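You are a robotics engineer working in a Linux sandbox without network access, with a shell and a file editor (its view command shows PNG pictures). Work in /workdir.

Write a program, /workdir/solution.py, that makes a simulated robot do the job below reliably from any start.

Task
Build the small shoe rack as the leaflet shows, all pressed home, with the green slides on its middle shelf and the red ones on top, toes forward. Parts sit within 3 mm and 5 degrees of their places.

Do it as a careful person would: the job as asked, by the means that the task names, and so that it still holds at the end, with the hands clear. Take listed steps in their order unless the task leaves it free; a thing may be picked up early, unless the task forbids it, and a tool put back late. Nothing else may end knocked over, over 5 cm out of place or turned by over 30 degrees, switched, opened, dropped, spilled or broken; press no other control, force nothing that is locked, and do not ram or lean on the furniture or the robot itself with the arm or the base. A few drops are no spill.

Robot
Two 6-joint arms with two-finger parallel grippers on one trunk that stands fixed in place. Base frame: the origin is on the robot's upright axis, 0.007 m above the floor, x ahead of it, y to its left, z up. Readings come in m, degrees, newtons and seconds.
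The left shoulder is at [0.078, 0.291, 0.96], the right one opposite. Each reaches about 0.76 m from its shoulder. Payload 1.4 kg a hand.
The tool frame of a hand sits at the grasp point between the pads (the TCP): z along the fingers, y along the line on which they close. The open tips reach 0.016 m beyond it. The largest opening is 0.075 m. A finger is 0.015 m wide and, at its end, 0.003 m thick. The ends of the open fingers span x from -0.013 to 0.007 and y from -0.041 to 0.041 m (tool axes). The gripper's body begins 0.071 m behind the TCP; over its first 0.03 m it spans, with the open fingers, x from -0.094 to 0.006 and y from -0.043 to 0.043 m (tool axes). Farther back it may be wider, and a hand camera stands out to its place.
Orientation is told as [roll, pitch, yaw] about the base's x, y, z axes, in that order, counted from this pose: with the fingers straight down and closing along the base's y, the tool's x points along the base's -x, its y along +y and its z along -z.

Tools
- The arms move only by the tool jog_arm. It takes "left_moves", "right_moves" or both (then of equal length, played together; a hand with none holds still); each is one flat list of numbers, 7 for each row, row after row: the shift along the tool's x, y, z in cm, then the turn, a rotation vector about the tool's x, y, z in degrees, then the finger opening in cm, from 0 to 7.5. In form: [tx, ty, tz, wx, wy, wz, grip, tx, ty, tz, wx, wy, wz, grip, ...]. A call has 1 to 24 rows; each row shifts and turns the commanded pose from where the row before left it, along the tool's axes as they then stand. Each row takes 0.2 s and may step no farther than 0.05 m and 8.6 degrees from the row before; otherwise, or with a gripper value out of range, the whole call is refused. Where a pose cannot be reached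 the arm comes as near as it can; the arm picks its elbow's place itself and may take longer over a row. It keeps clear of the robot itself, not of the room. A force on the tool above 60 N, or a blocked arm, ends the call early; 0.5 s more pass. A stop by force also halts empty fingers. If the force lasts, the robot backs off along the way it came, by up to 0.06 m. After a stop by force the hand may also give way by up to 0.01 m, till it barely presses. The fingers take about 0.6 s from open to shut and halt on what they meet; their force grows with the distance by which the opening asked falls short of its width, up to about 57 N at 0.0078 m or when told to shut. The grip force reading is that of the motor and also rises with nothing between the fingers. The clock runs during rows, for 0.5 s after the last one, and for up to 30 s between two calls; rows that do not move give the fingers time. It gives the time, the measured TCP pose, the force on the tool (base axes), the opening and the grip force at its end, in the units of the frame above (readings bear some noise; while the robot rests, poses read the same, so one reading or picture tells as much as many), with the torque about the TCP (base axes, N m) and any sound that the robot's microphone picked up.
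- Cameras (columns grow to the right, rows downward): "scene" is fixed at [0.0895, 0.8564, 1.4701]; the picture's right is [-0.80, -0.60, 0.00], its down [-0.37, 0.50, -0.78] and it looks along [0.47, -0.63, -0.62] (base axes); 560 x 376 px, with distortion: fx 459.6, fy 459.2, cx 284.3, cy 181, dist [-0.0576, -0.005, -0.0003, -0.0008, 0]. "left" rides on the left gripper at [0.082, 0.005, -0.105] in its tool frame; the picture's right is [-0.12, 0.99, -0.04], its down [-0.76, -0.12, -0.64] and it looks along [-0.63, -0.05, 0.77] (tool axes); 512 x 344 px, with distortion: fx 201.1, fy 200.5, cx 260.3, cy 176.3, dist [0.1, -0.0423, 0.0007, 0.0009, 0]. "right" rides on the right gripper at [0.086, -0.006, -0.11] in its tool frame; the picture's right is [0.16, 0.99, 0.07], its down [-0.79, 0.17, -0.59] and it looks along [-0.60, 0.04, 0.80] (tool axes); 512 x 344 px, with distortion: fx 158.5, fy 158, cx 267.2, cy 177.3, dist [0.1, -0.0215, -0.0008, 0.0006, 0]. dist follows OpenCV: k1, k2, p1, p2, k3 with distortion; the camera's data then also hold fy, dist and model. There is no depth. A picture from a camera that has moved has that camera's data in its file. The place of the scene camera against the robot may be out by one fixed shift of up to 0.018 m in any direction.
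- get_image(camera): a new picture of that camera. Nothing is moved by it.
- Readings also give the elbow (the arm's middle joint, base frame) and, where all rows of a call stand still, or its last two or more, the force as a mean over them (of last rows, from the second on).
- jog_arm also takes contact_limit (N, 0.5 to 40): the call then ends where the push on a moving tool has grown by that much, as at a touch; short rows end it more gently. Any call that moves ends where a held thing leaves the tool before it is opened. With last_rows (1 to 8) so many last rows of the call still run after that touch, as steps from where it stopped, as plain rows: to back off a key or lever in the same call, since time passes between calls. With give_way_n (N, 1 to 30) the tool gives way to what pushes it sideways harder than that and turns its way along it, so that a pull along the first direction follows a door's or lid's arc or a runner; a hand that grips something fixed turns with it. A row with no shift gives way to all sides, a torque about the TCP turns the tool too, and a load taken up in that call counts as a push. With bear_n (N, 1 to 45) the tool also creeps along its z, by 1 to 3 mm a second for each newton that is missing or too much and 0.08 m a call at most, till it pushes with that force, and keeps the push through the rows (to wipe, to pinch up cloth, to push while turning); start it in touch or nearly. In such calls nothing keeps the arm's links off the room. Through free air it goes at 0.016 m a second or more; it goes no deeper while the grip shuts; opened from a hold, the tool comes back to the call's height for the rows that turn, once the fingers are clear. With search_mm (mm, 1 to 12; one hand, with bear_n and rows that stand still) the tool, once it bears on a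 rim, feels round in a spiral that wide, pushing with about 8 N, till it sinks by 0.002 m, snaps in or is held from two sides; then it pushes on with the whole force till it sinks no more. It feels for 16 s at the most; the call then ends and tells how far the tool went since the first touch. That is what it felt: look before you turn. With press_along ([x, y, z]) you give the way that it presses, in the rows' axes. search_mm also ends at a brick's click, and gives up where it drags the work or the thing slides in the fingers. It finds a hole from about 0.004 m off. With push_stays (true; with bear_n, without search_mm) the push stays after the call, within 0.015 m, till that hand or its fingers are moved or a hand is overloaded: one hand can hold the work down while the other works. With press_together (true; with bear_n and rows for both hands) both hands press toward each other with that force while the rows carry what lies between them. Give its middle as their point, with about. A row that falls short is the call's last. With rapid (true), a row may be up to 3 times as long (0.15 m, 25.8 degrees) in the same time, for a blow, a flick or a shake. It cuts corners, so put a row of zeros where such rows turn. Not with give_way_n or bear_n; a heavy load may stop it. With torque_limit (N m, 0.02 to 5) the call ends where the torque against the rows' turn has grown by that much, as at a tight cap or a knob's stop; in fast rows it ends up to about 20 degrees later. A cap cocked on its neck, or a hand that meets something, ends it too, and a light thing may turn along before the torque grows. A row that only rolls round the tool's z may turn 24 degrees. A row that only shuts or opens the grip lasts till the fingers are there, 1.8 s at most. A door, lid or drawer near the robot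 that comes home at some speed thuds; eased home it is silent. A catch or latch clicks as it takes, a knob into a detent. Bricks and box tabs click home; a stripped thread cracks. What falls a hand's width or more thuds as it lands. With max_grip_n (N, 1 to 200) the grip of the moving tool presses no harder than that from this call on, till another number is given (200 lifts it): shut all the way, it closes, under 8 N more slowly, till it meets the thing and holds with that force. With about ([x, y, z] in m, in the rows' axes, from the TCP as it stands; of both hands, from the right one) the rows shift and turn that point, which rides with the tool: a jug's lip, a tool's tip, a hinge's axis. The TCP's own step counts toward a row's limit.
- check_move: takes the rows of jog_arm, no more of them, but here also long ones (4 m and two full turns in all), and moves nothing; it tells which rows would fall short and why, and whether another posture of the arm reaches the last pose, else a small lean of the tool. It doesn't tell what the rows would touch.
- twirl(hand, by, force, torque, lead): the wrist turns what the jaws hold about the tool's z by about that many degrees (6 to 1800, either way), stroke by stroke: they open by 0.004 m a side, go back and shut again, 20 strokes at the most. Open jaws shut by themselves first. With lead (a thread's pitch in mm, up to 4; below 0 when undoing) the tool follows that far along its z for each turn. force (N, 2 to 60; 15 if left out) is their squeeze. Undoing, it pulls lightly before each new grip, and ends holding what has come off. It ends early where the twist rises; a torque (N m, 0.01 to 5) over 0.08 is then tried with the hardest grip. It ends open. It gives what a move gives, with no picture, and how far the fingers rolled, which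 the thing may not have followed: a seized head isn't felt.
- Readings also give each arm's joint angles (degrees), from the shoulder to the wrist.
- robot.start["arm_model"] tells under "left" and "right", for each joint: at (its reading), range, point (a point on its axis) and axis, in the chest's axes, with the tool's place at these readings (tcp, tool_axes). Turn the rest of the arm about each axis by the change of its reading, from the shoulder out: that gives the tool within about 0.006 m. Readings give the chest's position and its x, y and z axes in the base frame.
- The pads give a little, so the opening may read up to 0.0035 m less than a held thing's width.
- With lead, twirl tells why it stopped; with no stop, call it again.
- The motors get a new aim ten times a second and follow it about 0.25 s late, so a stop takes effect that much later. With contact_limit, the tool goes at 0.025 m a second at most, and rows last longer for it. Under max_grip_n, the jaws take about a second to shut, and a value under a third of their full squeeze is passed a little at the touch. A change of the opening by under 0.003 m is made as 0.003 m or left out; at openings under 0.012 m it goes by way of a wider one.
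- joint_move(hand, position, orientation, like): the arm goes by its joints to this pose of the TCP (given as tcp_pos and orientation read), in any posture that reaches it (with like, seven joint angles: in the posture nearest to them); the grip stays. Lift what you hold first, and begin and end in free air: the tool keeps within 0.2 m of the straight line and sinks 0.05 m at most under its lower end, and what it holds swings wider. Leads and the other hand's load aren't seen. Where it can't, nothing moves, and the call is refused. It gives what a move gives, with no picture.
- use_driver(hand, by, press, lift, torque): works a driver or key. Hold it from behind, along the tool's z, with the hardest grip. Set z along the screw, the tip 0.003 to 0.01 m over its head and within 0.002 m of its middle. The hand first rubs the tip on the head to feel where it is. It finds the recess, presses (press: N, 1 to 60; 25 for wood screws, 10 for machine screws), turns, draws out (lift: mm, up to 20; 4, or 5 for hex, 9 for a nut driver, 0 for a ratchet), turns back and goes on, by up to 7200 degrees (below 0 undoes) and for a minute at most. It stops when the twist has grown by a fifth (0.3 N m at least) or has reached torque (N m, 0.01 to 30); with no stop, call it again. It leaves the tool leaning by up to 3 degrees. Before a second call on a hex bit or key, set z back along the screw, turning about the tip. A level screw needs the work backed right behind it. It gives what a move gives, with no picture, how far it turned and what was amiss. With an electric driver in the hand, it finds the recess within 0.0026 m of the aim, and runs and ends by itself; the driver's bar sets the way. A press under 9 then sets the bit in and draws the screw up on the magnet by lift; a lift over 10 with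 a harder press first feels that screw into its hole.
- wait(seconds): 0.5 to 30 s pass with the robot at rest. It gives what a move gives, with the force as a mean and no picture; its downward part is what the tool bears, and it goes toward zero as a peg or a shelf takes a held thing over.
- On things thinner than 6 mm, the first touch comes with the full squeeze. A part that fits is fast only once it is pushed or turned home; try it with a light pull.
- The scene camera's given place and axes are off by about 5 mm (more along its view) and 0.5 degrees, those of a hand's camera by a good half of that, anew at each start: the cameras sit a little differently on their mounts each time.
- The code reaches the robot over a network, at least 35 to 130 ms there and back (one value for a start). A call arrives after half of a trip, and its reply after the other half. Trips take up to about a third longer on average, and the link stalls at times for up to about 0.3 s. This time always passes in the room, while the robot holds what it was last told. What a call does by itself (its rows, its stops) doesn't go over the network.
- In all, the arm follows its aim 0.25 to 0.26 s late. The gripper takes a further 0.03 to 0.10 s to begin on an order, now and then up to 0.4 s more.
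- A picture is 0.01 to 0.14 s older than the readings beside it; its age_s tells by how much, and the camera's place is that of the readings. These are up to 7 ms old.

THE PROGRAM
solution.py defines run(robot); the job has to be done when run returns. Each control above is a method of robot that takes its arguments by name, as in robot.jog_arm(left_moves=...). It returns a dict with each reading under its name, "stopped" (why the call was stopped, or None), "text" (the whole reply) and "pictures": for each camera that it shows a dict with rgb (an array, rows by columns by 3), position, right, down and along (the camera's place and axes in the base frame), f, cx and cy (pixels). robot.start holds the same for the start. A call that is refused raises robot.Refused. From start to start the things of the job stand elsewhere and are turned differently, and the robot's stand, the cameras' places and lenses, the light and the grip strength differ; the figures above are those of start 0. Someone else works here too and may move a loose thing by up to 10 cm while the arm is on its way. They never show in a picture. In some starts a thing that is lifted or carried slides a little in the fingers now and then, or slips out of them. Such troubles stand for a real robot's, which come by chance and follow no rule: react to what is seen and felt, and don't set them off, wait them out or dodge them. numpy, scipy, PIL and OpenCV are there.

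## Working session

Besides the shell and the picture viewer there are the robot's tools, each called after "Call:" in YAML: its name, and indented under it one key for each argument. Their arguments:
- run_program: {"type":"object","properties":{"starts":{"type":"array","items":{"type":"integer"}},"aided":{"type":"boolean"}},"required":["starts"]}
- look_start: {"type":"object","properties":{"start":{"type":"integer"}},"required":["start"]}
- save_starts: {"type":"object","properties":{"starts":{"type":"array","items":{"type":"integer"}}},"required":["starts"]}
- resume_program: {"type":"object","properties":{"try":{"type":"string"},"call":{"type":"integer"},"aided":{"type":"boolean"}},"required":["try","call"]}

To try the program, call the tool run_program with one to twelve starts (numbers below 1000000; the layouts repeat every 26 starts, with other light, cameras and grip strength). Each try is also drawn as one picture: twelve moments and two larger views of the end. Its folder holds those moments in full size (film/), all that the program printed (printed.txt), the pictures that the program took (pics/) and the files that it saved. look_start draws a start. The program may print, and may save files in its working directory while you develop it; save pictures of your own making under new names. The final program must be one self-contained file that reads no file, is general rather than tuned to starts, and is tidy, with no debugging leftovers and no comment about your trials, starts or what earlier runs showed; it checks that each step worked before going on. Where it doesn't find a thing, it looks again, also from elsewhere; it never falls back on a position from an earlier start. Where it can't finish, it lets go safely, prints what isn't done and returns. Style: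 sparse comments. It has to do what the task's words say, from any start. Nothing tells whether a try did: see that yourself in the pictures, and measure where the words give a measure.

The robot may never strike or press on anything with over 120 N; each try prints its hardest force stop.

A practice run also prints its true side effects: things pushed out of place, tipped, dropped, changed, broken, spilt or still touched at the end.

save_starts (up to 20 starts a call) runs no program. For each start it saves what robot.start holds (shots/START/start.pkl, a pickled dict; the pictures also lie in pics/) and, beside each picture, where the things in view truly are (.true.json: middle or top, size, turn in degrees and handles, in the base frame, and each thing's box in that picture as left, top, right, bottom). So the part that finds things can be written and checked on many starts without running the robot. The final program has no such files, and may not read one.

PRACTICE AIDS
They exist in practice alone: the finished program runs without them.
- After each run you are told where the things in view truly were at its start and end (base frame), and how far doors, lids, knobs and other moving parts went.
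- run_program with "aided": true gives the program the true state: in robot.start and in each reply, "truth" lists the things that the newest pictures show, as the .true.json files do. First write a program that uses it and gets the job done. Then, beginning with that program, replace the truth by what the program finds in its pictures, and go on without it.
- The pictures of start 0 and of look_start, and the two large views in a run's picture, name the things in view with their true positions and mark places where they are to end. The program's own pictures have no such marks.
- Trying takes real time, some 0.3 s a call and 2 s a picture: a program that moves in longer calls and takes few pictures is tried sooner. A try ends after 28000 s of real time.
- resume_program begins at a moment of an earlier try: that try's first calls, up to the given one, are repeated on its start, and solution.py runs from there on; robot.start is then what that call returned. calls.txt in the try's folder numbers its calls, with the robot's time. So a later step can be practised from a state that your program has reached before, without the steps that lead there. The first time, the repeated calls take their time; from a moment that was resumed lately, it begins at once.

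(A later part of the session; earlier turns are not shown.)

```bash
cd /workdir && ls && wc -l src/*.py && cat runs/044_start55/log.txt | head -80
```

```text
build.py
dev.py
drop.py
e.py
ed.py
hh.sh
hl.py
lg.sh
mock.py
mockall.sh
mv.py
off.py
old
pics
pics.py
runs
sheet.py
shots
solution.py
src
start0
t1.py
t10.py
t11.py
t12.py
t13.py
t14.py
t15.py
t16.py
t17.py
t18.py
t19.py
t2.py
t20.py
t21.py
t22.py
t23.py
t24.py
t25.py
t26.py
t27.py
t28.py
t29.py
t3.py
t30.py
t31.py
t32.py
t33.py
t34.py
t4.py
t5.py
t6.py
t7.py
t8.py
t9.py
tr.py
v
x1.py
x2.py
x3.py
x4.py
x5.py
x5_tail.py
   238 src/arms.py
   167 src/cam.py
   103 src/devhooks.py
   242 src/eyes.py
   108 src/hunt.py
   346 src/job.py
   198 src/kin.py
   255 src/plan.py
   184 src/shapes.py
   499 src/world.py
  2340 total
[   14 #7]   view 1 scene sh1(592,1.00,0.3) sh0(585,1.00,0.3) S:sh2=543,0.95 BL3(654,0.93,0.4) gr4(121,0.95,0.4) gr5(90,0.97,0.2) re6(116,0.94,0.2) re7(111,0.92,0.4)
[   14 #7]   view 2 left sh2(554,0.94,1.2) sh0(352,1.00,1.7) sh1(455,0.98,0.7) BL3(659,0.88,0.7) gr4(71,0.93,0.6) gr5(106,0.88,1.2) re7(85,0.98,1.1)
[   14 #7]   view 3 right !sh2(302,0.53,1.3) !sh1(291,0.50,1.2)
[   21 #12]   view 4 scene sh0(577,1.00,0.1) sh2(547,0.98,0.2) sh1(205,0.98,0.2) BL3(652,0.92,0.2) re6(119,0.96,0.1)
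[   21 #12]   view 5 left sh1(549,0.98,1.0) sh2(423,0.95,0.8) gr4(75,0.91,0.5) re7(86,0.93,0.9)
[   21 #12]   view 6 right !sh2(450,0.76,1.2) !sh1(332,0.65,1.3) !sh0(169,0.48,1.3)
[   29 #17]   view 7 scene sh2(533,0.96,0.2) sh0(295,1.00,0.1) sh1(217,0.97,0.2) BL3(643,0.91,0.2) gr5(43,0.91,0.2) re6(120,0.97,0.1)
[   29 #17]   view 8 left sh0(544,1.00,0.8) sh1(528,0.99,1.2) sh2(521,0.99,0.2) BL3(534,0.86,0.3) gr4(69,0.80,0.6) gr5(75,0.82,0.1) re6(104,0.93,0.8) !re7(0,0.00,0.0) S:re7=False
[   29 #17]   view 9 right !sh2(117,0.38,1.4) !sh1(179,0.32,1.3)
[   39 #22]   view 10 scene sh1(592,1.00,0.1) sh0(582,1.00,0.1) sh2(546,0.96,0.1) BL3(654,0.92,0.2) gr4(125,0.98,0.2) gr5(110,0.92,0.1) re6(93,0.89,0.1) re7(115,0.95,0.4)
[   39 #22]   view 11 left sh1(455,1.00,0.6) sh2(447,1.00,1.5) !BL3(414,0.54,0.4) S:tu3=False gr4(78,0.99,0.6) re7(74,0.97,0.3)
[   39 #22]   view 12 right !sh1(371,0.64,1.4) !sh2(233,0.49,1.3) !sh0(40,0.31,1.4)
[   45 #26]   view 13 scene sh1(592,1.00,0.1) sh0(586,1.00,0.1) sh2(538,0.95,0.1) BL3(661,0.93,0.2) gr4(121,0.95,0.2) gr5(113,0.94,0.1) re6(116,0.94,0.1) re7(115,0.95,0.3)
[   45 #26]   view 14 left sh0(568,0.99,2.1) sh1(414,0.99,0.9) sh2(162,0.97,0.4) BL3(593,0.89,0.5) gr4(62,0.85,0.2) re6(119,0.93,1.2) re7(79,0.95,0.8)
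[   45 #26]   view 15 right !sh1(327,0.56,1.4) !sh2(115,0.24,1.4) !sh0(34,0.27,1.6)
[   50 #30]   view 16 scene sh1(592,1.00,0.1) sh0(582,1.00,0.1) sh2(542,0.95,0.1) BL3(647,0.91,0.1) gr4(124,0.97,0.2) gr5(106,0.88,0.1) re6(93,0.89,0.1) re7(114,0.94,0.3)
[   50 #30]   view 17 left 
[   50 #30]   view 18 right !sh1(348,0.60,1.4) !sh2(167,0.35,1.4) !sh0(35,0.28,1.5)
[   50 #30] Traceback (most recent call last):
  File "solution.py", line 2349, in run
    job = dev_job(robot)
  File "solution.py", line 2323, in dev_job
    job = Job(robot); job.eyes.survey(); flush()
                      ~~~~~~~~~~~~~~~^^
  File "solution.py", line 1460, in survey
    raise Trouble("not found: " + (", ".join(missing) or "a clear view of the shelves"))
<run_path>.Trouble: not found: a clear view of the shelves
```

```bash
cd /workdir && cat src/eyes.py
```

```text
# ---------------------------------------------------------------- finding things

# Places to look round from (for the left hand, mirrored for the right): x, y, z, heading, tilt.
LOOKOUTS = [(0.36, 0.37, 1.05, -8, 24), (0.40, 0.17, 1.08, -28, 32), (0.33, 0.20, 1.03, 25, 12), (0.50, 0.30, 1.03, -60, 38),
            (0.24, 0.42, 1.02, 0, 2), (0.54, 0.36, 1.05, 10, 36)]


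def lookout(hand, n):
    x, y, z, heading, tilt = LOOKOUTS[n]
    return pose(tool_axes(SIDE[hand] * heading, tilt), (x, SIDE[hand] * y, z))


def lying(thing):
    """How a thing lies on the work."""
    if thing.shape is TUBE:
        return pose(ry(90), (-TUBE_LENGTH / 2, 0, TUBE_RADIUS))
    return shift(z=SHELF_HEIGHT if thing.shape is SHELF else 0.0)


class Eyes:
    def __init__(self, robot, world, arms):
        self.robot, self.world, self.arms = robot, world, arms
        self.gauged, self.first_views = {"scene"}, []

    def view(self, camera):
        return self.world.view(camera, self.robot.get_image(camera=camera)["pictures"][camera])

    def tour(self):
        """Pictures of all cameras, with the free hands at one lookout after another."""
        world, arms = self.world, self.arms
        for n in range(len(LOOKOUTS)):
            for hand in SIDE:
                q = world.joints_for(hand, lookout(hand, n))[0]
                outmost = max((SIDE[hand] * world.place(thing)[1, 3] for thing in world.known()), default=1)
                risky = n > 2 and world.ground is None and LOOKOUTS[n][1] > outmost + 0.08  # a wall may stand beyond the things
                if not risky and not world.held(hand) and arms.room(hand, q, world.obstacles(hand), OPEN) > 0.04:
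                    arms.opening[hand] = OPEN
                    with contextlib.suppress(Trouble):
                        arms.travel(hand, lookout(hand, n))
            yield [self.view(camera) for camera in ("scene", *SIDE)]

    def survey(self):
        """Finds all things and, from the shelves' patterns, the errors of arms and cameras."""
        world = self.world
        colours = {camera: {} for camera in world.lens}

        def scan(view):
            self.first_views.append((view, world.q.get(view.camera)))
            for shelf in set(world.shelves) & self.scan(view):
                colours[view.camera][shelf] = np.median(colour_of(view, shelf, shelf.fit), 0)

        for hand in SIDE:
            world.see_fingers(world.lens[hand])
            world.mask_hand(world.lens[hand])
        scan(world.lens["scene"])
        for n, views in enumerate(self.tour()):
            for view in views:
                scan(view)
            compared = [seen for seen in colours.values() if len(seen) == 3]
            if n >= 2 and compared and len(world.known()) == len(world.things) and all(colours[hand] for hand in SIDE):
                break
        else:
            missing = {thing.name for thing in world.things if not thing.placed()}
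            raise Trouble("not found: " + (", ".join(missing) or "a clear view of the shelves"))
        tone = {shelf: sum(seen[shelf] for seen in compared) for shelf in world.shelves}
        blue = min(tone, key=lambda shelf: tone[shelf] @ [1, -1])
        world.shelves = [blue] + sorted(set(tone) - {blue}, key=lambda shelf: tone[shelf] @ [1, 0.5])
        for shelf, colour in zip(world.shelves, ("blue", "cream", "pink")):
            shelf.name, shelf.colour = colour + " shelf", colour
        world.rest(blue, lying(blue), True)
        world.mark_out()

    def review(self):
        """Looks round till every thing has been seen again, where it was or elsewhere."""
        world, seen, sightings = self.world, set(), []
        for thing in world.known():
            if thing.root() is thing:
                world.stir(thing, 3, 2)
        for views in self.tour():
            for view in views:
                seen |= self.scan(view, seen | {thing.root() for thing in seen})
                sightings.append(Sighting(world, view, world.camera(view.camera)))
            if all(thing in seen and world.vagueness(thing) < 0.003 or thing.done or thing.parent in (*SIDE, world.block) for thing in world.things):
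                break
        for slide in (slide for slide in world.slides if slide.placed() and slide.parent is None):
            T = world.place(slide)
            top = world.top(T[:3, 3] + 0.01 * UP)
            if abs(T[2, 3] - top) < 0.006 and tilt_of(T) < 7:
                world.rest(slide, shift(z=(top - world.floor) / world.size), False)
        for tube in world.fallen():
            self.hunt(tube, sightings)

    def hunt(self, tube, sightings):
        """Takes a closer look at where a fallen tube seems to lie, till that place stands the test."""
        world, middle = self.world, np.zeros(3)
        old = [Sighting(world, view, world.camera(view.camera, q=q)) for view, q in self.first_views]
        for _ in range(5):
            tube.T = None
            T, merit = TubeHunt(world, old, sightings).best()
            spots = apply(T, np.outer([0, 0.5, 1], TUBE_LENGTH * world.size * UP))
            log("hunt", merit, spots[1], tilt_of(T))
            if merit < 0.15:
                return
            world.put(tube, None, T, spread(0.5, 0.5))
            world.loosen(tube, spread([2, 2, 4], 2), pose(T[:3, :3], spots[1]))
            if length(spots[1] - middle) < 0.02:
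                return
            middle = spots[1]
            shelf = min(filter(Thing.placed, world.shelves), key=lambda shelf: length(world.place(shelf)[:3, 3] - middle))
            for hand in (hand for hand in SIDE if not world.held(hand)):
                with contextlib.suppress(Trouble):
                    self.watch(hand, [shelf, tube], spots)
                    view = self.view(hand)
                    world.locate(view, shelf)
                    sightings += 2 * [Sighting(world, view, world.camera(hand))]
                    self.arms.park(hand)

    def scan(self, view, sure=()):
        """The things that a picture shows; those that aren't where they were are looked for all over it."""
        world, seen = self.world, set()
        fits = {shelf: shelf.placed() and world.match(view, shelf) for shelf in world.shelves}
        for shelf in sorted((s for s in fits if fits[s]), key=lambda s: -fits[s].count * fits[s].share ** 4):
            if world.locate(view, shelf):
                seen.add(shelf)
                self.gauged.add(view.camera)
        if view.camera not in self.gauged and any(shelf.placed() for shelf in world.shelves):
            return seen
        for thing in world.things:
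            if thing in seen or thing.shape is TUBE and (thing.done or thing.parent in (None, world.block)):
                continue
            found = world.locate(view, thing) if thing.placed() else False
            if found is False and thing.parent not in SIDE and not thing.done and thing not in sure:
                found = thing.shape is not TUBE and world.search(view, thing, self.ways(thing))
            if found:
                seen.add(thing)
        return seen

    def ways(self, thing):
        """How a thing may lie. Once the job has begun, a slide may have fallen on a shelf."""
        world, heights = self.world, {0.0}
        if thing.shape is SLIDE and world.ground is not None:
            heights |= {SHELF_HEIGHT + n * STOREY * shelf.done for n, shelf in enumerate(world.shelves)}
        return [shift(z=height) @ lying(thing) for height in sorted(heights)]

    def look(self, cameras, things, wary=False):
        """Takes new pictures and returns the things that they show. If wary, what is held is expected to have slipped."""
        world, seen, denied, sound = self.world, set(), set(), set()
        views = [self.view(camera) for camera in cameras]
        for thing in world.known():
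            if thing.root() is thing:
                world.stir(thing, 0.3, 0.3 if thing.parent in SIDE else 0.15)
        anchors = [shelf for shelf in world.shelves if shelf.parent not in SIDE]
        slipping = [thing for thing in things if wary and thing.parent in SIDE]
        for group in (anchors, [thing for thing in things if thing not in anchors + slipping]):
            for view, thing in itertools.product(views, group):
                found = world.locate(view, thing) if thing.placed() else None
                if found:
                    seen |= {thing, thing.root()}
                    sound.add(view)
                elif found is False:
                    denied.add((view, thing))
            for view, thing in list(denied):
                if view not in sound and view.camera in SIDE and thing in seen and world.regauge(view, thing):
                    denied.remove((view, thing))
                    sound.add(view)
        for thing in things:
            doubted = thing in slipping or any((view, thing) in denied for view in views)
            if doubted and (thing.root() not in seen or thing.parent in SIDE or thing.shape is SLIDE):
                if self.follow(thing, sorted(views, key=lambda view: (view, thing) not in denied)):
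                    seen |= {thing, thing.root()}
            if thing in slipping and thing in seen and thing.shape is TUBE and world.see_foot(views, thing):
                self.follow(thing, views)
        return seen

    def follow(self, thing, views):
        """Looks ever farther round a thing's place, and keeps the place on which the pictures agree best."""
        world, root, held = self.world, thing.root(), thing.parent in SIDE
        before = world.snapshot(root)
        best = 0, before
        for n, (mm, deg) in enumerate([(2, 2.5), (6, 8), (10, 20)] if held else [(0, 0), (3, 2), (8, 8)]):
            world.stir(root, mm, deg)
            fits = [world.locate(view, thing) and thing.fit for view in views]
            merit = 0.85 ** n * sum(0.5 if fit is None else fit and fit.share ** 4 for fit in fits)
            if any(fits) and merit > best[0]:
                best = merit, world.snapshot(root)
            world.restore(root, before)
            if False not in fits and all(fit.share > 0.8 * held for fit in fits if fit):
                break
        world.restore(root, best[1])
        return best[0] > 0

    def confirm(self, cameras, things):
        seen = self.look(cameras, things, True)
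        for thing in things:
            if thing.root() not in seen:
                raise Trouble(f"the {thing.name} isn't seen where it should be")

    def sight(self, camera, poses, things, focus):
        """Information on how two things stand to each other that a camera would get from each of the poses."""
        world, lens, doubt = self.world, self.world.lens[camera], 0
        for thing in things:
            own = thing.shape.marks
            P = apply(world.place(thing), own * world.size)
            ray = P - poses[:, None, :3, 3]
            eyes = np.repeat(poses[:, :3, 3], len(P), 0)
            shown = lens.shows(apply(inv(poses), P))[1]
            shown &= ~hidden(eyes, eyes + ray.reshape(-1, 3), *world.screens(camera, [thing])).reshape(shown.shape)
            weight = shown * (lens.f[0] / np.maximum(length(ray), 0.15) / 0.2) ** 2 / len(P)
            if thing.shape is SHELF:
                weight *= np.clip(-3 * unit(ray)[..., 2] - 0.5, 0.02, 1) ** 2
            weight *= np.clip(5 * shown.mean(1, keepdims=True) - 1.5, 0, 1)
            across = np.eye(3) - unit(ray)[..., None] * unit(ray)[..., None, :]
            J = point_motion(P - focus)
            doubt = doubt + inv(np.einsum("pia,np,npij,pjb->nab", J, weight, across, J, optimize=True) + np.diag(spread(30, 3) ** -2))
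        return inv(doubt)

    def vantage(self, hand, things, spots):
        """A pose from which this hand's camera best helps the others to see how two things meet at the spots."""
        world, focus, n = self.world, spots.mean(0), 4000
        heading, tilt, roll, far = world.rng.uniform([-150, 15, -70, 0.13], [150, 100, 70, 0.45], (n, 4)).T
        axes = tool_axes(heading, tilt) @ rz(roll + 90)
        cameras = pose(axes @ rot(world.rng.normal([0.1, 0, 0], [0.25, 0.35, 0], (n, 3))), focus - far[:, None] * axes[..., 2])
        poses = cameras @ inv(world.on_hand(hand))
        q, room = world.joints_for(hand, poses)
        keep = np.flatnonzero(room > 8)
        keep = keep[self.arms.room(hand, q[keep], world.obstacles(hand), OPEN) > 0.035][:300]
        if not len(keep):
            return None
        info = self.sight(hand, cameras[keep], things, focus)
        for camera in world.lens:
            info += 0.3 * self.sight(camera, world.camera(camera)[None], things, focus)
        J = point_motion(spots - focus) * [[1], [1], [0.5]]
        error = np.sqrt(np.einsum("pia,nab,pib->n", J, inv(info), J) / len(spots))
        return poses[keep[np.argmin(error * (1 + length(q[keep] - world.q[hand]) / 600))]]

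    def watch(self, hand, things, spots):
        vantage = self.vantage(hand, things, spots)
        if vantage is not None:
            self.arms.opening[hand] = OPEN
            self.arms.travel(hand, vantage)
```

```bash
cd /workdir && cat src/world.py
```

```text
# ---------------------------------------------------------------- where everything is

ROBOT_BOX = np.array([[-0.25, -0.425, 0.795], [0.165, 0.425, 0.865]])


def spread(mm, deg):
    """Standard deviations of a pose, from millimetres and degrees."""
    return np.r_[np.ones(3) * mm / 1000, np.radians(np.ones(3) * deg)]


class Thing:
    """Its parent is None (the room), a hand or another thing. T is None while its place is unknown."""

    def __init__(self, name, shape, colour=None):
        self.name, self.shape, self.colour = name, shape, colour
        self.parent, self.T, self.fit, self.done, self.girth = None, None, None, False, 0.0

    def placed(self):
        return self.T is not None and (not isinstance(self.parent, Thing) or self.parent.placed())

    def root(self):
        """The thing that this one moves with."""
        return self.parent.root() if isinstance(self.parent, Thing) and self.shape is not SLIDE else self


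class World:
    """A Kalman filter over the things' poses and size, the work's height and the errors of arms and cameras."""

    PLAY = np.array([0.12, 0.1, 0.12, 0.25, 0.3, 0.4, 0.0003, 0.0003, 0.0003])

    def __init__(self, start):
        self.rng = np.random.default_rng(0)
        self.x, self.P, self.at = np.zeros(0), np.zeros((0, 0)), {}
        self.shelves = [Thing("shelf", SHELF, "pale") for _ in range(3)]
        self.slides = [Thing(f"{c} slide", SLIDE, c) for c in ("green", "green", "red", "red")]
        self.tubes = [Thing("tube", TUBE) for _ in BLOCK_HOLES]
        self.block = Thing("tube block", BLOCK, "wood")
        self.things = self.shelves + [self.block] + self.slides + self.tubes
        self.add("size", [1.0], [0.05])
        self.add("floor", [0.75], [0.015])
        self.add("scene", 0, spread(11, 0.7))
        self.q, self.width, self.lens, self.mount = {}, {}, {}, {}
        for hand in SIDE:
            self.add((hand, "joints"), 0, [1.0, 1.0, 1.2, 2.2, 2.2, 3.0])
            self.add((hand, "sag"), [1.0, 1.0, 0.0], [1.0, 1.5, 4.0])
            self.add((hand, "base"), 0, [0.002] * 3)
            self.add((hand, "tool"), 0, spread(2, 1))
            self.add((hand, "mount"), 0, spread(2.5, 0.35))
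            self.add((hand, "play"), 0, self.PLAY)
            self.lens[hand] = View(hand, start["pictures"][hand])
            self.mount[hand] = inv(read_pose(start, hand)) @ self.lens[hand].T
        self.lens["scene"] = View("scene", start["pictures"]["scene"])
        for thing in self.things:
            self.add(thing, 0, np.zeros(6))
        for tube, hole in zip(self.tubes, BLOCK_HOLES):
            self.put(tube, self.block, shift(*hole), spread([0.6, 0.6, 0.4], 0.5))
        self.fences, self.ground = [(np.eye(4), ROBOT_BOX)], None
        self.read(start)

    # -- the filter

    def add(self, key, mean, sigma):
        self.at[key] = slice(len(self.x), len(self.x) + len(sigma))
        self.x, self.P = np.pad(self.x, (0, len(sigma))), np.pad(self.P, (0, len(sigma)))
        self.renew(key, sigma)
        self.x[self.at[key]] = mean

    def renew(self, key, sigma, kept=0.0):
        at, kept = self.at[key], kept * np.ones(len(sigma))
        self.x[at] *= kept
        self.P[at] *= kept[:, None]
        self.P[:, at] *= kept
        self.P[at, at] += np.diag(np.square(sigma) * (1 - kept ** 2))

    def get(self, key, X=None):
        return (self.x if X is None else X)[..., self.at[key]]

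    def linear(self, value, x):
        values = value(x + 1e-6 * np.eye(len(x) + 1, len(x), -1))
        return values[0], (values[1:] - values[0]).T / 1e-6

    def doubt(self, value):
        H = self.linear(value, self.x)[1]
        return H @ self.P @ H.T

    def fuse(self, value, info, pull=0.0):
        """Takes in a measurement of value(x), given as its information matrix and vector."""
        x = self.x
        for _ in range(2):
            seen, H = self.linear(value, x)
            PH = self.P @ H.T
            gain = PH @ inv(np.eye(len(H)) + info @ H @ PH)
            x = self.x + gain @ (pull - info @ (seen + H @ (self.x - x)))
        P = self.P - gain @ info @ PH.T
        self.x, self.P = x, (P + P.T) / 2

    def assume(self, residual, sigma):
        self.fuse(residual, np.diag(1 / np.square(sigma)))

    def read(self, reply):
        for hand in SIDE:
            q = inverse(hand, read_pose(reply, hand))[0]
            moved = np.abs(q - self.q.get(hand, q))
            backlash = (np.minimum(moved, 0.1) / self.PLAY[:6]) ** 2 / 2
            self.renew((hand, "play"), self.PLAY, np.exp(-np.r_[moved / 3 + backlash, [moved.max() / 20] * 3]))
            self.q[hand], self.width[hand] = q, reply[hand + "_width"]

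    # -- poses, for the estimate or for a stack X of states

    @property
    def size(self):
        return self.get("size")[0]

    @property
    def floor(self):
        return self.get("floor")[0]

    def hand(self, hand, X=None, q=None):
        q = self.q[hand] if q is None else q
        T, joints, axes = forward(hand, q)
        weight_at = (T[..., None, :3, 3] + 2 * joints[..., 4:5, :]) / 3
        levers = -np.cross(axes, weight_at - joints)[..., 1:4, 2]
        play = self.get((hand, "play"), X)
        q = q + self.get((hand, "joints"), X) + play[..., :6] + (self.get((hand, "sag"), X) * levers) @ np.eye(3, 6, 1)
        base = pose(np.eye(3), self.get((hand, "base"), X) + play[..., 6:])
        return base @ forward(hand, q)[0] @ twist(self.get((hand, "tool"), X))

    def joints_for(self, hand, goal):
        """Joint readings at which the hand truly has this pose, and the room that they leave."""
        q, room = inverse(hand, goal)
        for _ in range(2):
            q, room = inverse(hand, goal @ inv(self.hand(hand, q=q)) @ forward(hand, q)[0])
        return q, room

    def camera(self, camera, X=None, q=None):
        if camera == "scene":
            return self.lens[camera].T @ twist(self.get(camera, X))
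        return self.hand(camera, X, q) @ self.on_hand(camera, X)

    def on_hand(self, hand, X=None):
        return self.mount[hand] @ twist(self.get((hand, "mount"), X))

    def place(self, thing, X=None):
        if thing is None:
            return np.eye(4)
        if thing in SIDE:
            return self.hand(thing, X)
        return self.within(thing.parent, thing.T @ twist(self.get(thing, X)), X)

    def within(self, parent, T, X=None):
        """Pose in the room of a pose in a parent; in a thing it is given at the nominal size."""
        return self.place(parent, X) @ (scaled(T, self.get("size", X)) if isinstance(parent, Thing) else T)

    def relative(self, thing, parent, X=None):
        T = inv(self.place(parent, X)) @ self.place(thing, X)
        return scaled(T, 1 / self.get("size", X)) if isinstance(parent, Thing) else T

    def outline(self, thing):
        return apply(self.place(thing), thing.shape.points * self.size)

    def put(self, thing, parent, T, sigma):
        thing.parent, thing.T = parent, T
        self.renew(thing, sigma)

    def attach(self, thing, parent):
        T, at = self.relative(thing, parent), self.at[thing]
        F = np.eye(len(self.x))
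        F[at] = self.linear(lambda X: untwist(inv(T) @ self.relative(thing, parent, X)), self.x)[1]
        self.x[at], self.P = 0, F @ self.P @ F.T
        thing.parent, thing.T = parent, T

    def loosen(self, thing, sigma, frame=None):
        """The thing may have moved by so much, in the axes of frame and about its origin."""
        A = np.eye(4) if frame is None else inv(self.place(thing)) @ frame
        G = np.kron(np.eye(2), A[:3, :3])
        G[:3, 3:] = np.cross(A[:3, 3], A[:3, :3].T).T
        thing.T = thing.T @ twist(self.get(thing))
        self.x[self.at[thing]] = 0
        self.P[self.at[thing], self.at[thing]] += G * np.square(sigma) @ G.T

    def stir(self, thing, mm, deg):
        """The thing may have slid: any way in a hand, else along what it lies on."""
        if thing.parent in SIDE:
            self.loosen(thing, spread([mm, mm / 3, mm], [deg, 1.5 * deg, deg]), self.hand(thing.parent))
        else:
            self.loosen(thing, spread([mm, mm, mm / 10], [deg / 6, deg / 6, deg]), shift(*self.place(thing)[:3, 3]))

    def rest(self, thing, lying, level):
        """The thing lies on the work as in this pose: level on the mat, or perhaps partly off it."""
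        def residual(X):
            T = self.place(thing, X)
            return np.c_[T[:, 2, 3:] - self.get("floor", X) - lying[2, 3] * self.get("size", X), T[:, :2, :3] @ lying[2, :3]]
        self.assume(residual, (spread(0.4, 0.2) if level else spread(2.5, 1.2))[2:5])

    def vagueness(self, thing):
        """How far off a thing's place beside the first shelf may be."""
        return np.sqrt(np.trace(self.doubt(lambda X: self.relative(thing, self.shelves[0], X)[:, :3, 3])) / 3 + 1e-12)

    def known(self):
        return [thing for thing in self.things if thing.placed()]

    def snapshot(self, thing):
        return thing.parent, thing.T, self.x.copy(), self.P.copy()

    def restore(self, thing, snapshot):
        thing.parent, thing.T, self.x, self.P = *snapshot[:2], snapshot[2].copy(), snapshot[3].copy()

    def fallen(self):
        return [tube for tube in self.tubes if tube.parent is None]

    def held(self, hand):
        return next((thing for thing in self.known() if thing.parent == hand), None)

    # -- what stands in the way

    def mark_out(self):
        """Notes where the work surely bears, and fences off what lies behind and beside the things."""
        self.ground = np.vstack([apply(self.place(thing), box_corners(*thing.shape.boxes[0])[::2] * self.size / 2)[:, :2]
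                                 for thing in self.known() if thing.parent is None])
        frame = self.place(self.shelves[0]) @ self.facing(self.shelves[0])
        points = apply(inv(frame), np.vstack([self.outline(thing) for thing in self.known()]))
        right, back = points.max(0)[:2] + [0.12, 0.03]
        self.fences += [(frame, np.array([[-2, back, -1], [2, 2, 0.25]])), (frame, np.array([[right, -2, -1], [2, 2, 2]])),
                        (frame, np.array([[-2, back + 0.12, -1], [2, 2, 2]]))]

    def ground_spots(self, n):
        """Up to n spots where the work surely bears."""
        hull, spots = cv2.convexHull(np.float32(self.ground)), self.rng.uniform(self.ground.min(0), self.ground.max(0), (n, 2))
        return np.array([[*spot, self.floor] for spot in spots if cv2.pointPolygonTest(hull, tuple(spot), False) > 0])

    def facing(self, shelf):
        """The turn that makes a shelf's y point away from the robot."""
        return pose(rz(0 if self.place(shelf)[0, 1] > 0 else 180))

    def boxes(self, skip=(), solid=True):
        """Frames and corners of the fences' and things' boxes. If solid, a fitted shelf fills the room under it."""
        pairs = list(self.fences)
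        for thing in self.known():
            if thing not in skip:
                under = STOREY * (solid and thing.shape is SHELF and isinstance(thing.parent, Thing))
                pairs += zip(itertools.repeat(self.place(thing)), (thing.shape.boxes - [under * UP, 0 * UP]) * self.size)
        return inv(np.array([T for T, _ in pairs])), np.array([box for _, box in pairs])

    def top(self, P):
        """The height of the shelf, block or work under each point."""
        heights = np.full(P.shape[:-1], self.floor)
        for thing in filter(Thing.placed, self.shelves + [self.block]):
            corner = thing.shape.points.max(0) * self.size
            local = apply(inv(self.place(thing)), P)
            over = (np.abs(local[..., :2]) < corner[:2]).all(-1) & (local[..., 2] > corner[2])
            heights = np.maximum(heights, over * (P[..., 2] - local[..., 2] + corner[2]))
        return heights

    def roofed(self, thing):
        """Whether part of a thing lies under a shelf, or nearly."""
        P = self.outline(thing) + ring(0.006, 0)[:, None]
        return (self.top(P + UP) > P[..., 2] + 0.05).any()

    def balls(self, hand, q=None, width=None):
        """Centres and radii of the balls of a hand and its arm."""
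        q = self.q[hand] if q is None else q
        own = hand_balls(self.width[hand] if width is None else width, self.mount[hand][:3, 3])
        centres, radii = link_balls(*forward(hand, q)[1:])
        return np.concatenate([apply(self.hand(hand, q=q), own[:, :3]), centres], -2), np.r_[own[:, 3], radii]

    def screens(self, camera, skip=()):
        """The boxes and balls that can hide something from a camera."""
        frames, boxes = (a[len(self.fences):] for a in self.boxes(skip, False))
        balls = [self.balls(hand) for hand in SIDE if hand != camera]
        return (frames, boxes + [[-0.002, -0.002, 0], [0.002, 0.002, 0]],
                np.vstack([c for c, _ in balls]), np.concatenate([r for _, r in balls]) + 0.007)

    def obstacles(self, hand, skip=(), solid=True):
        return (*self.boxes(skip, solid), self.floor), self.balls(OTHER[hand])

    # -- looking

    def view(self, camera, picture):
        view = View(camera, picture)
        if camera != "scene":
            self.mask_hand(view)
        return view

    def mask_hand(self, view):
        view.cover([apply(inv(self.on_hand(view.camera)), piece) for piece in hand_pieces(self.width[view.camera])])

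    def take(self, fit, seen, prior):
        self.fuse(seen, inv(fit.spread) - inv(prior), np.linalg.solve(fit.spread, fit.shift))

    def see_fingers(self, view):
        hand, edges = view.camera, finger_edges(self.width[view.camera])
        T = inv(self.on_hand(hand))

        def seen(X):
            return untwist(inv(self.on_hand(hand, X) @ T))

        prior = self.doubt(seen)
        fit = Fit(view, -view.soft.max(2), T, prior, lambda _: edges, np.zeros(6))
        if fit.share > 0.6:
            self.take(fit, seen, prior)

    def match(self, view, thing):
        """The best fit of a thing near where it should be; None if too little of it can be seen."""
        def in_camera(X=None):
            return scaled(inv(self.camera(view.camera, X)) @ self.place(thing, X), 1 / self.get("size", X))

        def visible_edges(at):
            shown, whole = [], 0
            for n, (part, A, screens) in enumerate(parts):
                edges = part.shape.edges(inv(at @ A)[:3, 3], squash)
                edges = np.c_[apply(A, edges[:, :3]), edges[:, 3:9] @ np.kron(np.eye(2), A[:3, :3].T), edges[:, 9], [n] * len(edges)]
                whole += len(edges)
                edges = edges[view.shows(apply(at, edges[:, :3]))[1]]
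                shown.append(edges[~hidden(camera[:3, 3], apply(camera, apply(at, edges[:, :3]) * self.size), *screens)])
            edges = np.vstack(shown)
            edges = edges[(edge_frame(view, at, edges)[2] * edges[:, 6:9]).sum(1) * shape.inset > 0.55]
            return edges if len(edges) > min(0.3 * whole, 70 * len(parts) ** 0.6) else edges[:0]

        shape, T, camera = thing.shape, in_camera(), self.camera(view.camera)
        squash = self.width[thing.parent] / thing.girth if thing.parent in SIDE and shape is SLIDE else 1.0
        parts = [(part, self.relative(part, thing), self.screens(view.camera, [part]))
                 for part in self.things if part is thing or part.parent is thing is self.block]
        edges = visible_edges(T)
        if not len(edges):
            return None
        image = view.tinted(None if shape is BLOCK else thing.colour)

        def seen(X):
            return untwist(inv(T) @ in_camera(X))

        prior = self.doubt(seen) + np.diag(spread(0.01, 0.005) ** 2)
        J = np.c_[edges[:, 6:9], np.cross(edges[:, :3], edges[:, 6:9])]
        blur = np.sqrt(((J @ prior) * J).sum(1).mean()) / shape.inset
        starts = likely_shifts(view, image, T, prior, blur, edges, shape.inset, self.rng)
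        fits = [Fit(view, image, T, prior, visible_edges, start, thing.colour in VIVID) for start in starts]
        for fit in fits:
            for met in (fit.met[fit.edges[:, 10] == n] for n in range(len(parts)) if fit.count):
                fit.share = min(fit.share, 0.25 + (met.sum() + 8) / (len(met) + 8))
        fit = max(fits, key=lambda fit: fit.count * fit.share)
        bare = thing.parent is None and not any(other.parent is thing for other in self.things)
        if shape is SHELF and bare and 0.55 < fit.share < 0.9:
            # The slots repeat, so a fit that is off by one of them meets many edges, too.
            rivals = [Fit(view, image, fit.pose @ shift(*way * step), prior, visible_edges, np.zeros(6))
                      for step in np.diag(SLOT_PITCH) for way in (1, -1)]
            fit.share *= not any(rival.share > fit.share + 0.05 and rival.count > 0.7 * fit.count for rival in rivals)
        fit.seen, fit.prior, fit.blur = seen, prior, blur
        return fit

    def locate(self, view, thing):
        """True if the thing was seen about where expected, False if not, None if that place can't be seen."""
        fit = self.match(view, thing)
        if fit is None:
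            return None
        if fit.share < (0.8 if fit.blur > 2 else 0.6) or fit.surprise > 6 or colour_share(view, thing, fit) < 0.5:
            return False
        self.take(fit, fit.seen, fit.prior)
        thing.fit = fit
        return True

    def regauge(self, view, thing):
        """Tells whether a hand's camera missed a thing only because the arm is farther off than usual."""
        before, at = self.P.copy(), self.at[view.camera, "play"]
        self.P[at, at] += np.diag(4 * self.PLAY) ** 2
        fit = self.match(view, thing)
        if fit and fit.share > 0.8 and self.locate(view, thing):
            return True
        self.P = before
        return False

    def see_foot(self, views, tube):
        """Moves a held tube along its axis to where its even colour ends in the pictures; tells whether that was far."""
        T, shifts, score = self.place(tube), np.arange(-0.03, 0.03, 0.001), 0
        way = UP * np.sign(TUBE_LENGTH / 2 - (inv(T) @ self.hand(tube.parent))[2, 3])
        for view in views:
            camera = self.camera(view.camera)
            edges = TUBE.edges(apply(inv(T), camera[:3, 3]) / self.size)
            P = apply(T, edges[np.argsort(edges[:, 6:9] @ way)[-5:], :3] * self.size + shifts[:, None, None] * way)
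            uv, shown = view.shows(apply(inv(camera), P))
            shown = shown.all(1) & ~hidden(camera[:3, 3], P.mean(1), *self.screens(view.camera, [tube]))
            colour = sample(view.tinted(None), uv).mean(1)
            change = np.tanh(length(colour[4:] - colour[:-4]) / 50)
            before = np.r_[np.ones(5), np.maximum.accumulate(change)[:-5]]
            score = score + (change - 2 * np.maximum(before - 0.15, 0)) * (np.convolve(~shown, np.ones(11), "same") == 0)[2:-2]
        slip = shifts[2 + np.argmax(score - 0.3 * np.tanh(np.abs(shifts[2:-2]) / 0.006))]
        if abs(slip) > 0.0025:
            tube.T = tube.T @ shift(*slip * way)
        return abs(slip) > 0.0025

    def candidates(self, view, thing, lying, count=4):
        """Poses, turned from `lying` about the upright, at which the thing's outline shows in a plan view."""
        edges = thing.shape.edges(apply(inv(lying), 9 * UP))
        top = apply(lying, edges[:, :3] * self.size)[:, 2].mean()
        cell, corner = 0.003, np.array([0.1, -0.75])
        ground = np.dstack([*(np.mgrid[:260, :510] * cell + corner[:, None, None]), np.full((260, 510), top)])
        uv, ok = view.shows(apply(inv(self.camera(view.camera)), ground))
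        ok = np.float32(ok)
        plan = sample(view.tinted(thing.colour or "pale"), uv) * ok
        plan = np.tanh((plan - cv2.GaussianBlur(plan, (0, 0), 4) / (cv2.GaussianBlur(ok, (0, 0), 4) + 1e-6)) / 25) * ok
        yaws = np.arange(0, 360, 15) if thing.shape is SLIDE else np.arange(0, 180, 4)
        scores = []
        for yaw in yaws:
            R, stencil = (rz(yaw) @ lying[:3, :3])[:2], np.zeros((131, 131), np.float32)
            for way in (-1, 1):
                at = np.int32(np.round((edges[:, :3] + way * thing.shape.inset * edges[:, 6:9]) @ R.T * self.size / cell))
                np.add.at(stencil, tuple(np.clip(at.T + 65, 0, 130)), -way / len(edges))
            scores.append(cv2.filter2D(plan, -1, stencil, borderType=cv2.BORDER_CONSTANT))
        best, turn, found = np.max(scores, 0), np.argmax(scores, 0), []
        for _ in range(count):
            i, j = np.unravel_index(best.argmax(), best.shape)
            found.append(pose(rz(yaws[turn[i, j]]), [*ground[i, j, :2], 0]) @ lying)
            cv2.circle(best, (int(j), int(i)), 14, -9, -1)
        return found

    def search(self, view, thing, ways):
        """Looks for a thing all over a picture. A way is how it may lie: its turn and height over the work."""
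        before, best = self.snapshot(thing), None
        slide, was = thing.shape is SLIDE, yaw_of(self.place(thing)) if thing.placed() else 0
        for lying in ways:
            metric = shift(z=self.floor) @ scaled(lying, self.size)
            for T, turn in itertools.product(self.candidates(view, thing, metric), (0, 180)):
                if not slide and not -90 <= wrap(yaw_of(T) + turn - was) < 90:
                    continue
                self.put(thing, None, pose(rz(turn) @ T[:3, :3], T[:3, 3]), spread([30 if thing is self.block else 9, 9, 9], 9 if slide else 3))
                if self.ground is None or not slide:
                    self.rest(thing, lying, self.ground is None and thing.shape is not SHELF)
                fit = None if self.overlaps(thing) else self.match(view, thing)
                if fit and fit.share > 0.8 and colour_share(view, thing, fit) > 0.7:
                    self.loosen(thing, spread([100, 100, 0], [0, 0, 45]), shift(*T[:3, 3]))
                    self.take(fit, fit.seen, fit.prior)
                    merit = fit.count * fit.share ** 4
                    if not self.overlaps(thing) and (best is None or merit > best[0]):
                        best, thing.fit = (merit, self.snapshot(thing)), fit
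                self.restore(thing, before)
        if best:
            self.restore(thing, best[1])
        return bool(best)

    def overlaps(self, thing):
        core = apply(self.place(thing), (thing.shape.points + thing.shape.middle) / 2 * self.size)
        frames, boxes = self.boxes([other for other in self.things if thing in (other, other.parent, other.root())], False)
        inside = apply(frames, core)
        return ((inside > boxes[:, :1]) & (inside < boxes[:, 1:])).all(2).any(0).mean() > 0.15


def colour_of(view, thing, fit):
    """Red over green and blue over green, as logarithms, just inside the edges."""
    uv = view.project(apply(fit.pose, fit.edges[:, :3] - thing.shape.inset * fit.edges[:, 6:9]))[0]
    logs = np.log(sample(view.soft, uv) + 5)
    return logs[:, ::2] - logs[:, 1:2]


def colour_share(view, thing, fit):
    red, blue = colour_of(view, thing, fit).T
    test = {"green": (red < -0.2) & (blue < -0.15), "red": red > 0.5, "wood": (red - blue > 0.1) | (fit.edges[:, 10] > 0)}
    return np.mean(test.get(thing.colour, True))


def hidden(eye, P, frames, boxes, centres, radii):
    """Whether boxes or balls lie between eye (one, or one for each point) and the points P."""
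    eye = np.atleast_2d(eye)
    a = apply(frames, eye)
    step = apply(frames, P) - a + 1e-12
    t0, t1 = (boxes[:, :1] - a) / step, (boxes[:, 1:] - a) / step
    near, far = np.minimum(t0, t1).max(2), np.maximum(t0, t1).min(2)
    ray, to_ball = P - eye, centres[:, None] - eye
    t = np.clip((to_ball * ray).sum(2) / (ray * ray).sum(1), 0, 1)
    return ((near < far) & (near < 1) & (far > 0)).any(0) | (length(to_ball - t[..., None] * ray) < radii[:, None]).any(0)


def box_distance(P, box):
    d = np.abs(P - box.mean(0)) - (box[1] - box[0]) / 2
    return length(np.maximum(d, 0)) + np.minimum(d.max(-1), 0)


def clearance(P, radii, frames, boxes, floor):
    """Least distance of each set of balls (P, radii) from boxes and from the work's top, up to about 0.05 m."""
    flat = np.float32(P.reshape(-1, 3))
    room = np.minimum(flat[:, 2] - floor, 0.1)
    for T, box in zip(np.float32(frames), np.float32(boxes)):
        local = T[:3, :3] @ flat.T + T[:3, 3:]
        near = np.flatnonzero(((local > box[0, :, None] - 0.1) & (local < box[1, :, None] + 0.1)).all(0))
        room[near] = np.minimum(room[near], box_distance(local[:, near].T, box))
    return (room.reshape(P.shape[:-1]) - radii).min(-1)


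def self_distance(P, radii, upper_arm):
    """Least distance of each set of balls from the arms' bases and from an upper arm."""
    start, way = upper_arm[..., :1, :], upper_arm[..., -1:, :] - upper_arm[..., :1, :]
    t = np.clip(((P - start) * way).sum(-1) / (way * way).sum(-1), 0, 1)
    from_base = np.maximum(np.abs(P) - arm_base("left"), [-1, -1, 0])
    return (np.minimum(length(P - start - t[..., None] * way) - 0.042, length(from_base) - 0.067) - radii).min(-1)


def ball_distance(P, radii, centres, other_radii):
    P, centres = np.float32(P), np.float32(centres)
    square = (P * P).sum(-1)[..., None] - 2 * P @ centres.T + (centres * centres).sum(1)
    return ((np.sqrt(np.abs(square)) - np.float32(other_radii)).min(-1) - radii).min(-1)
```

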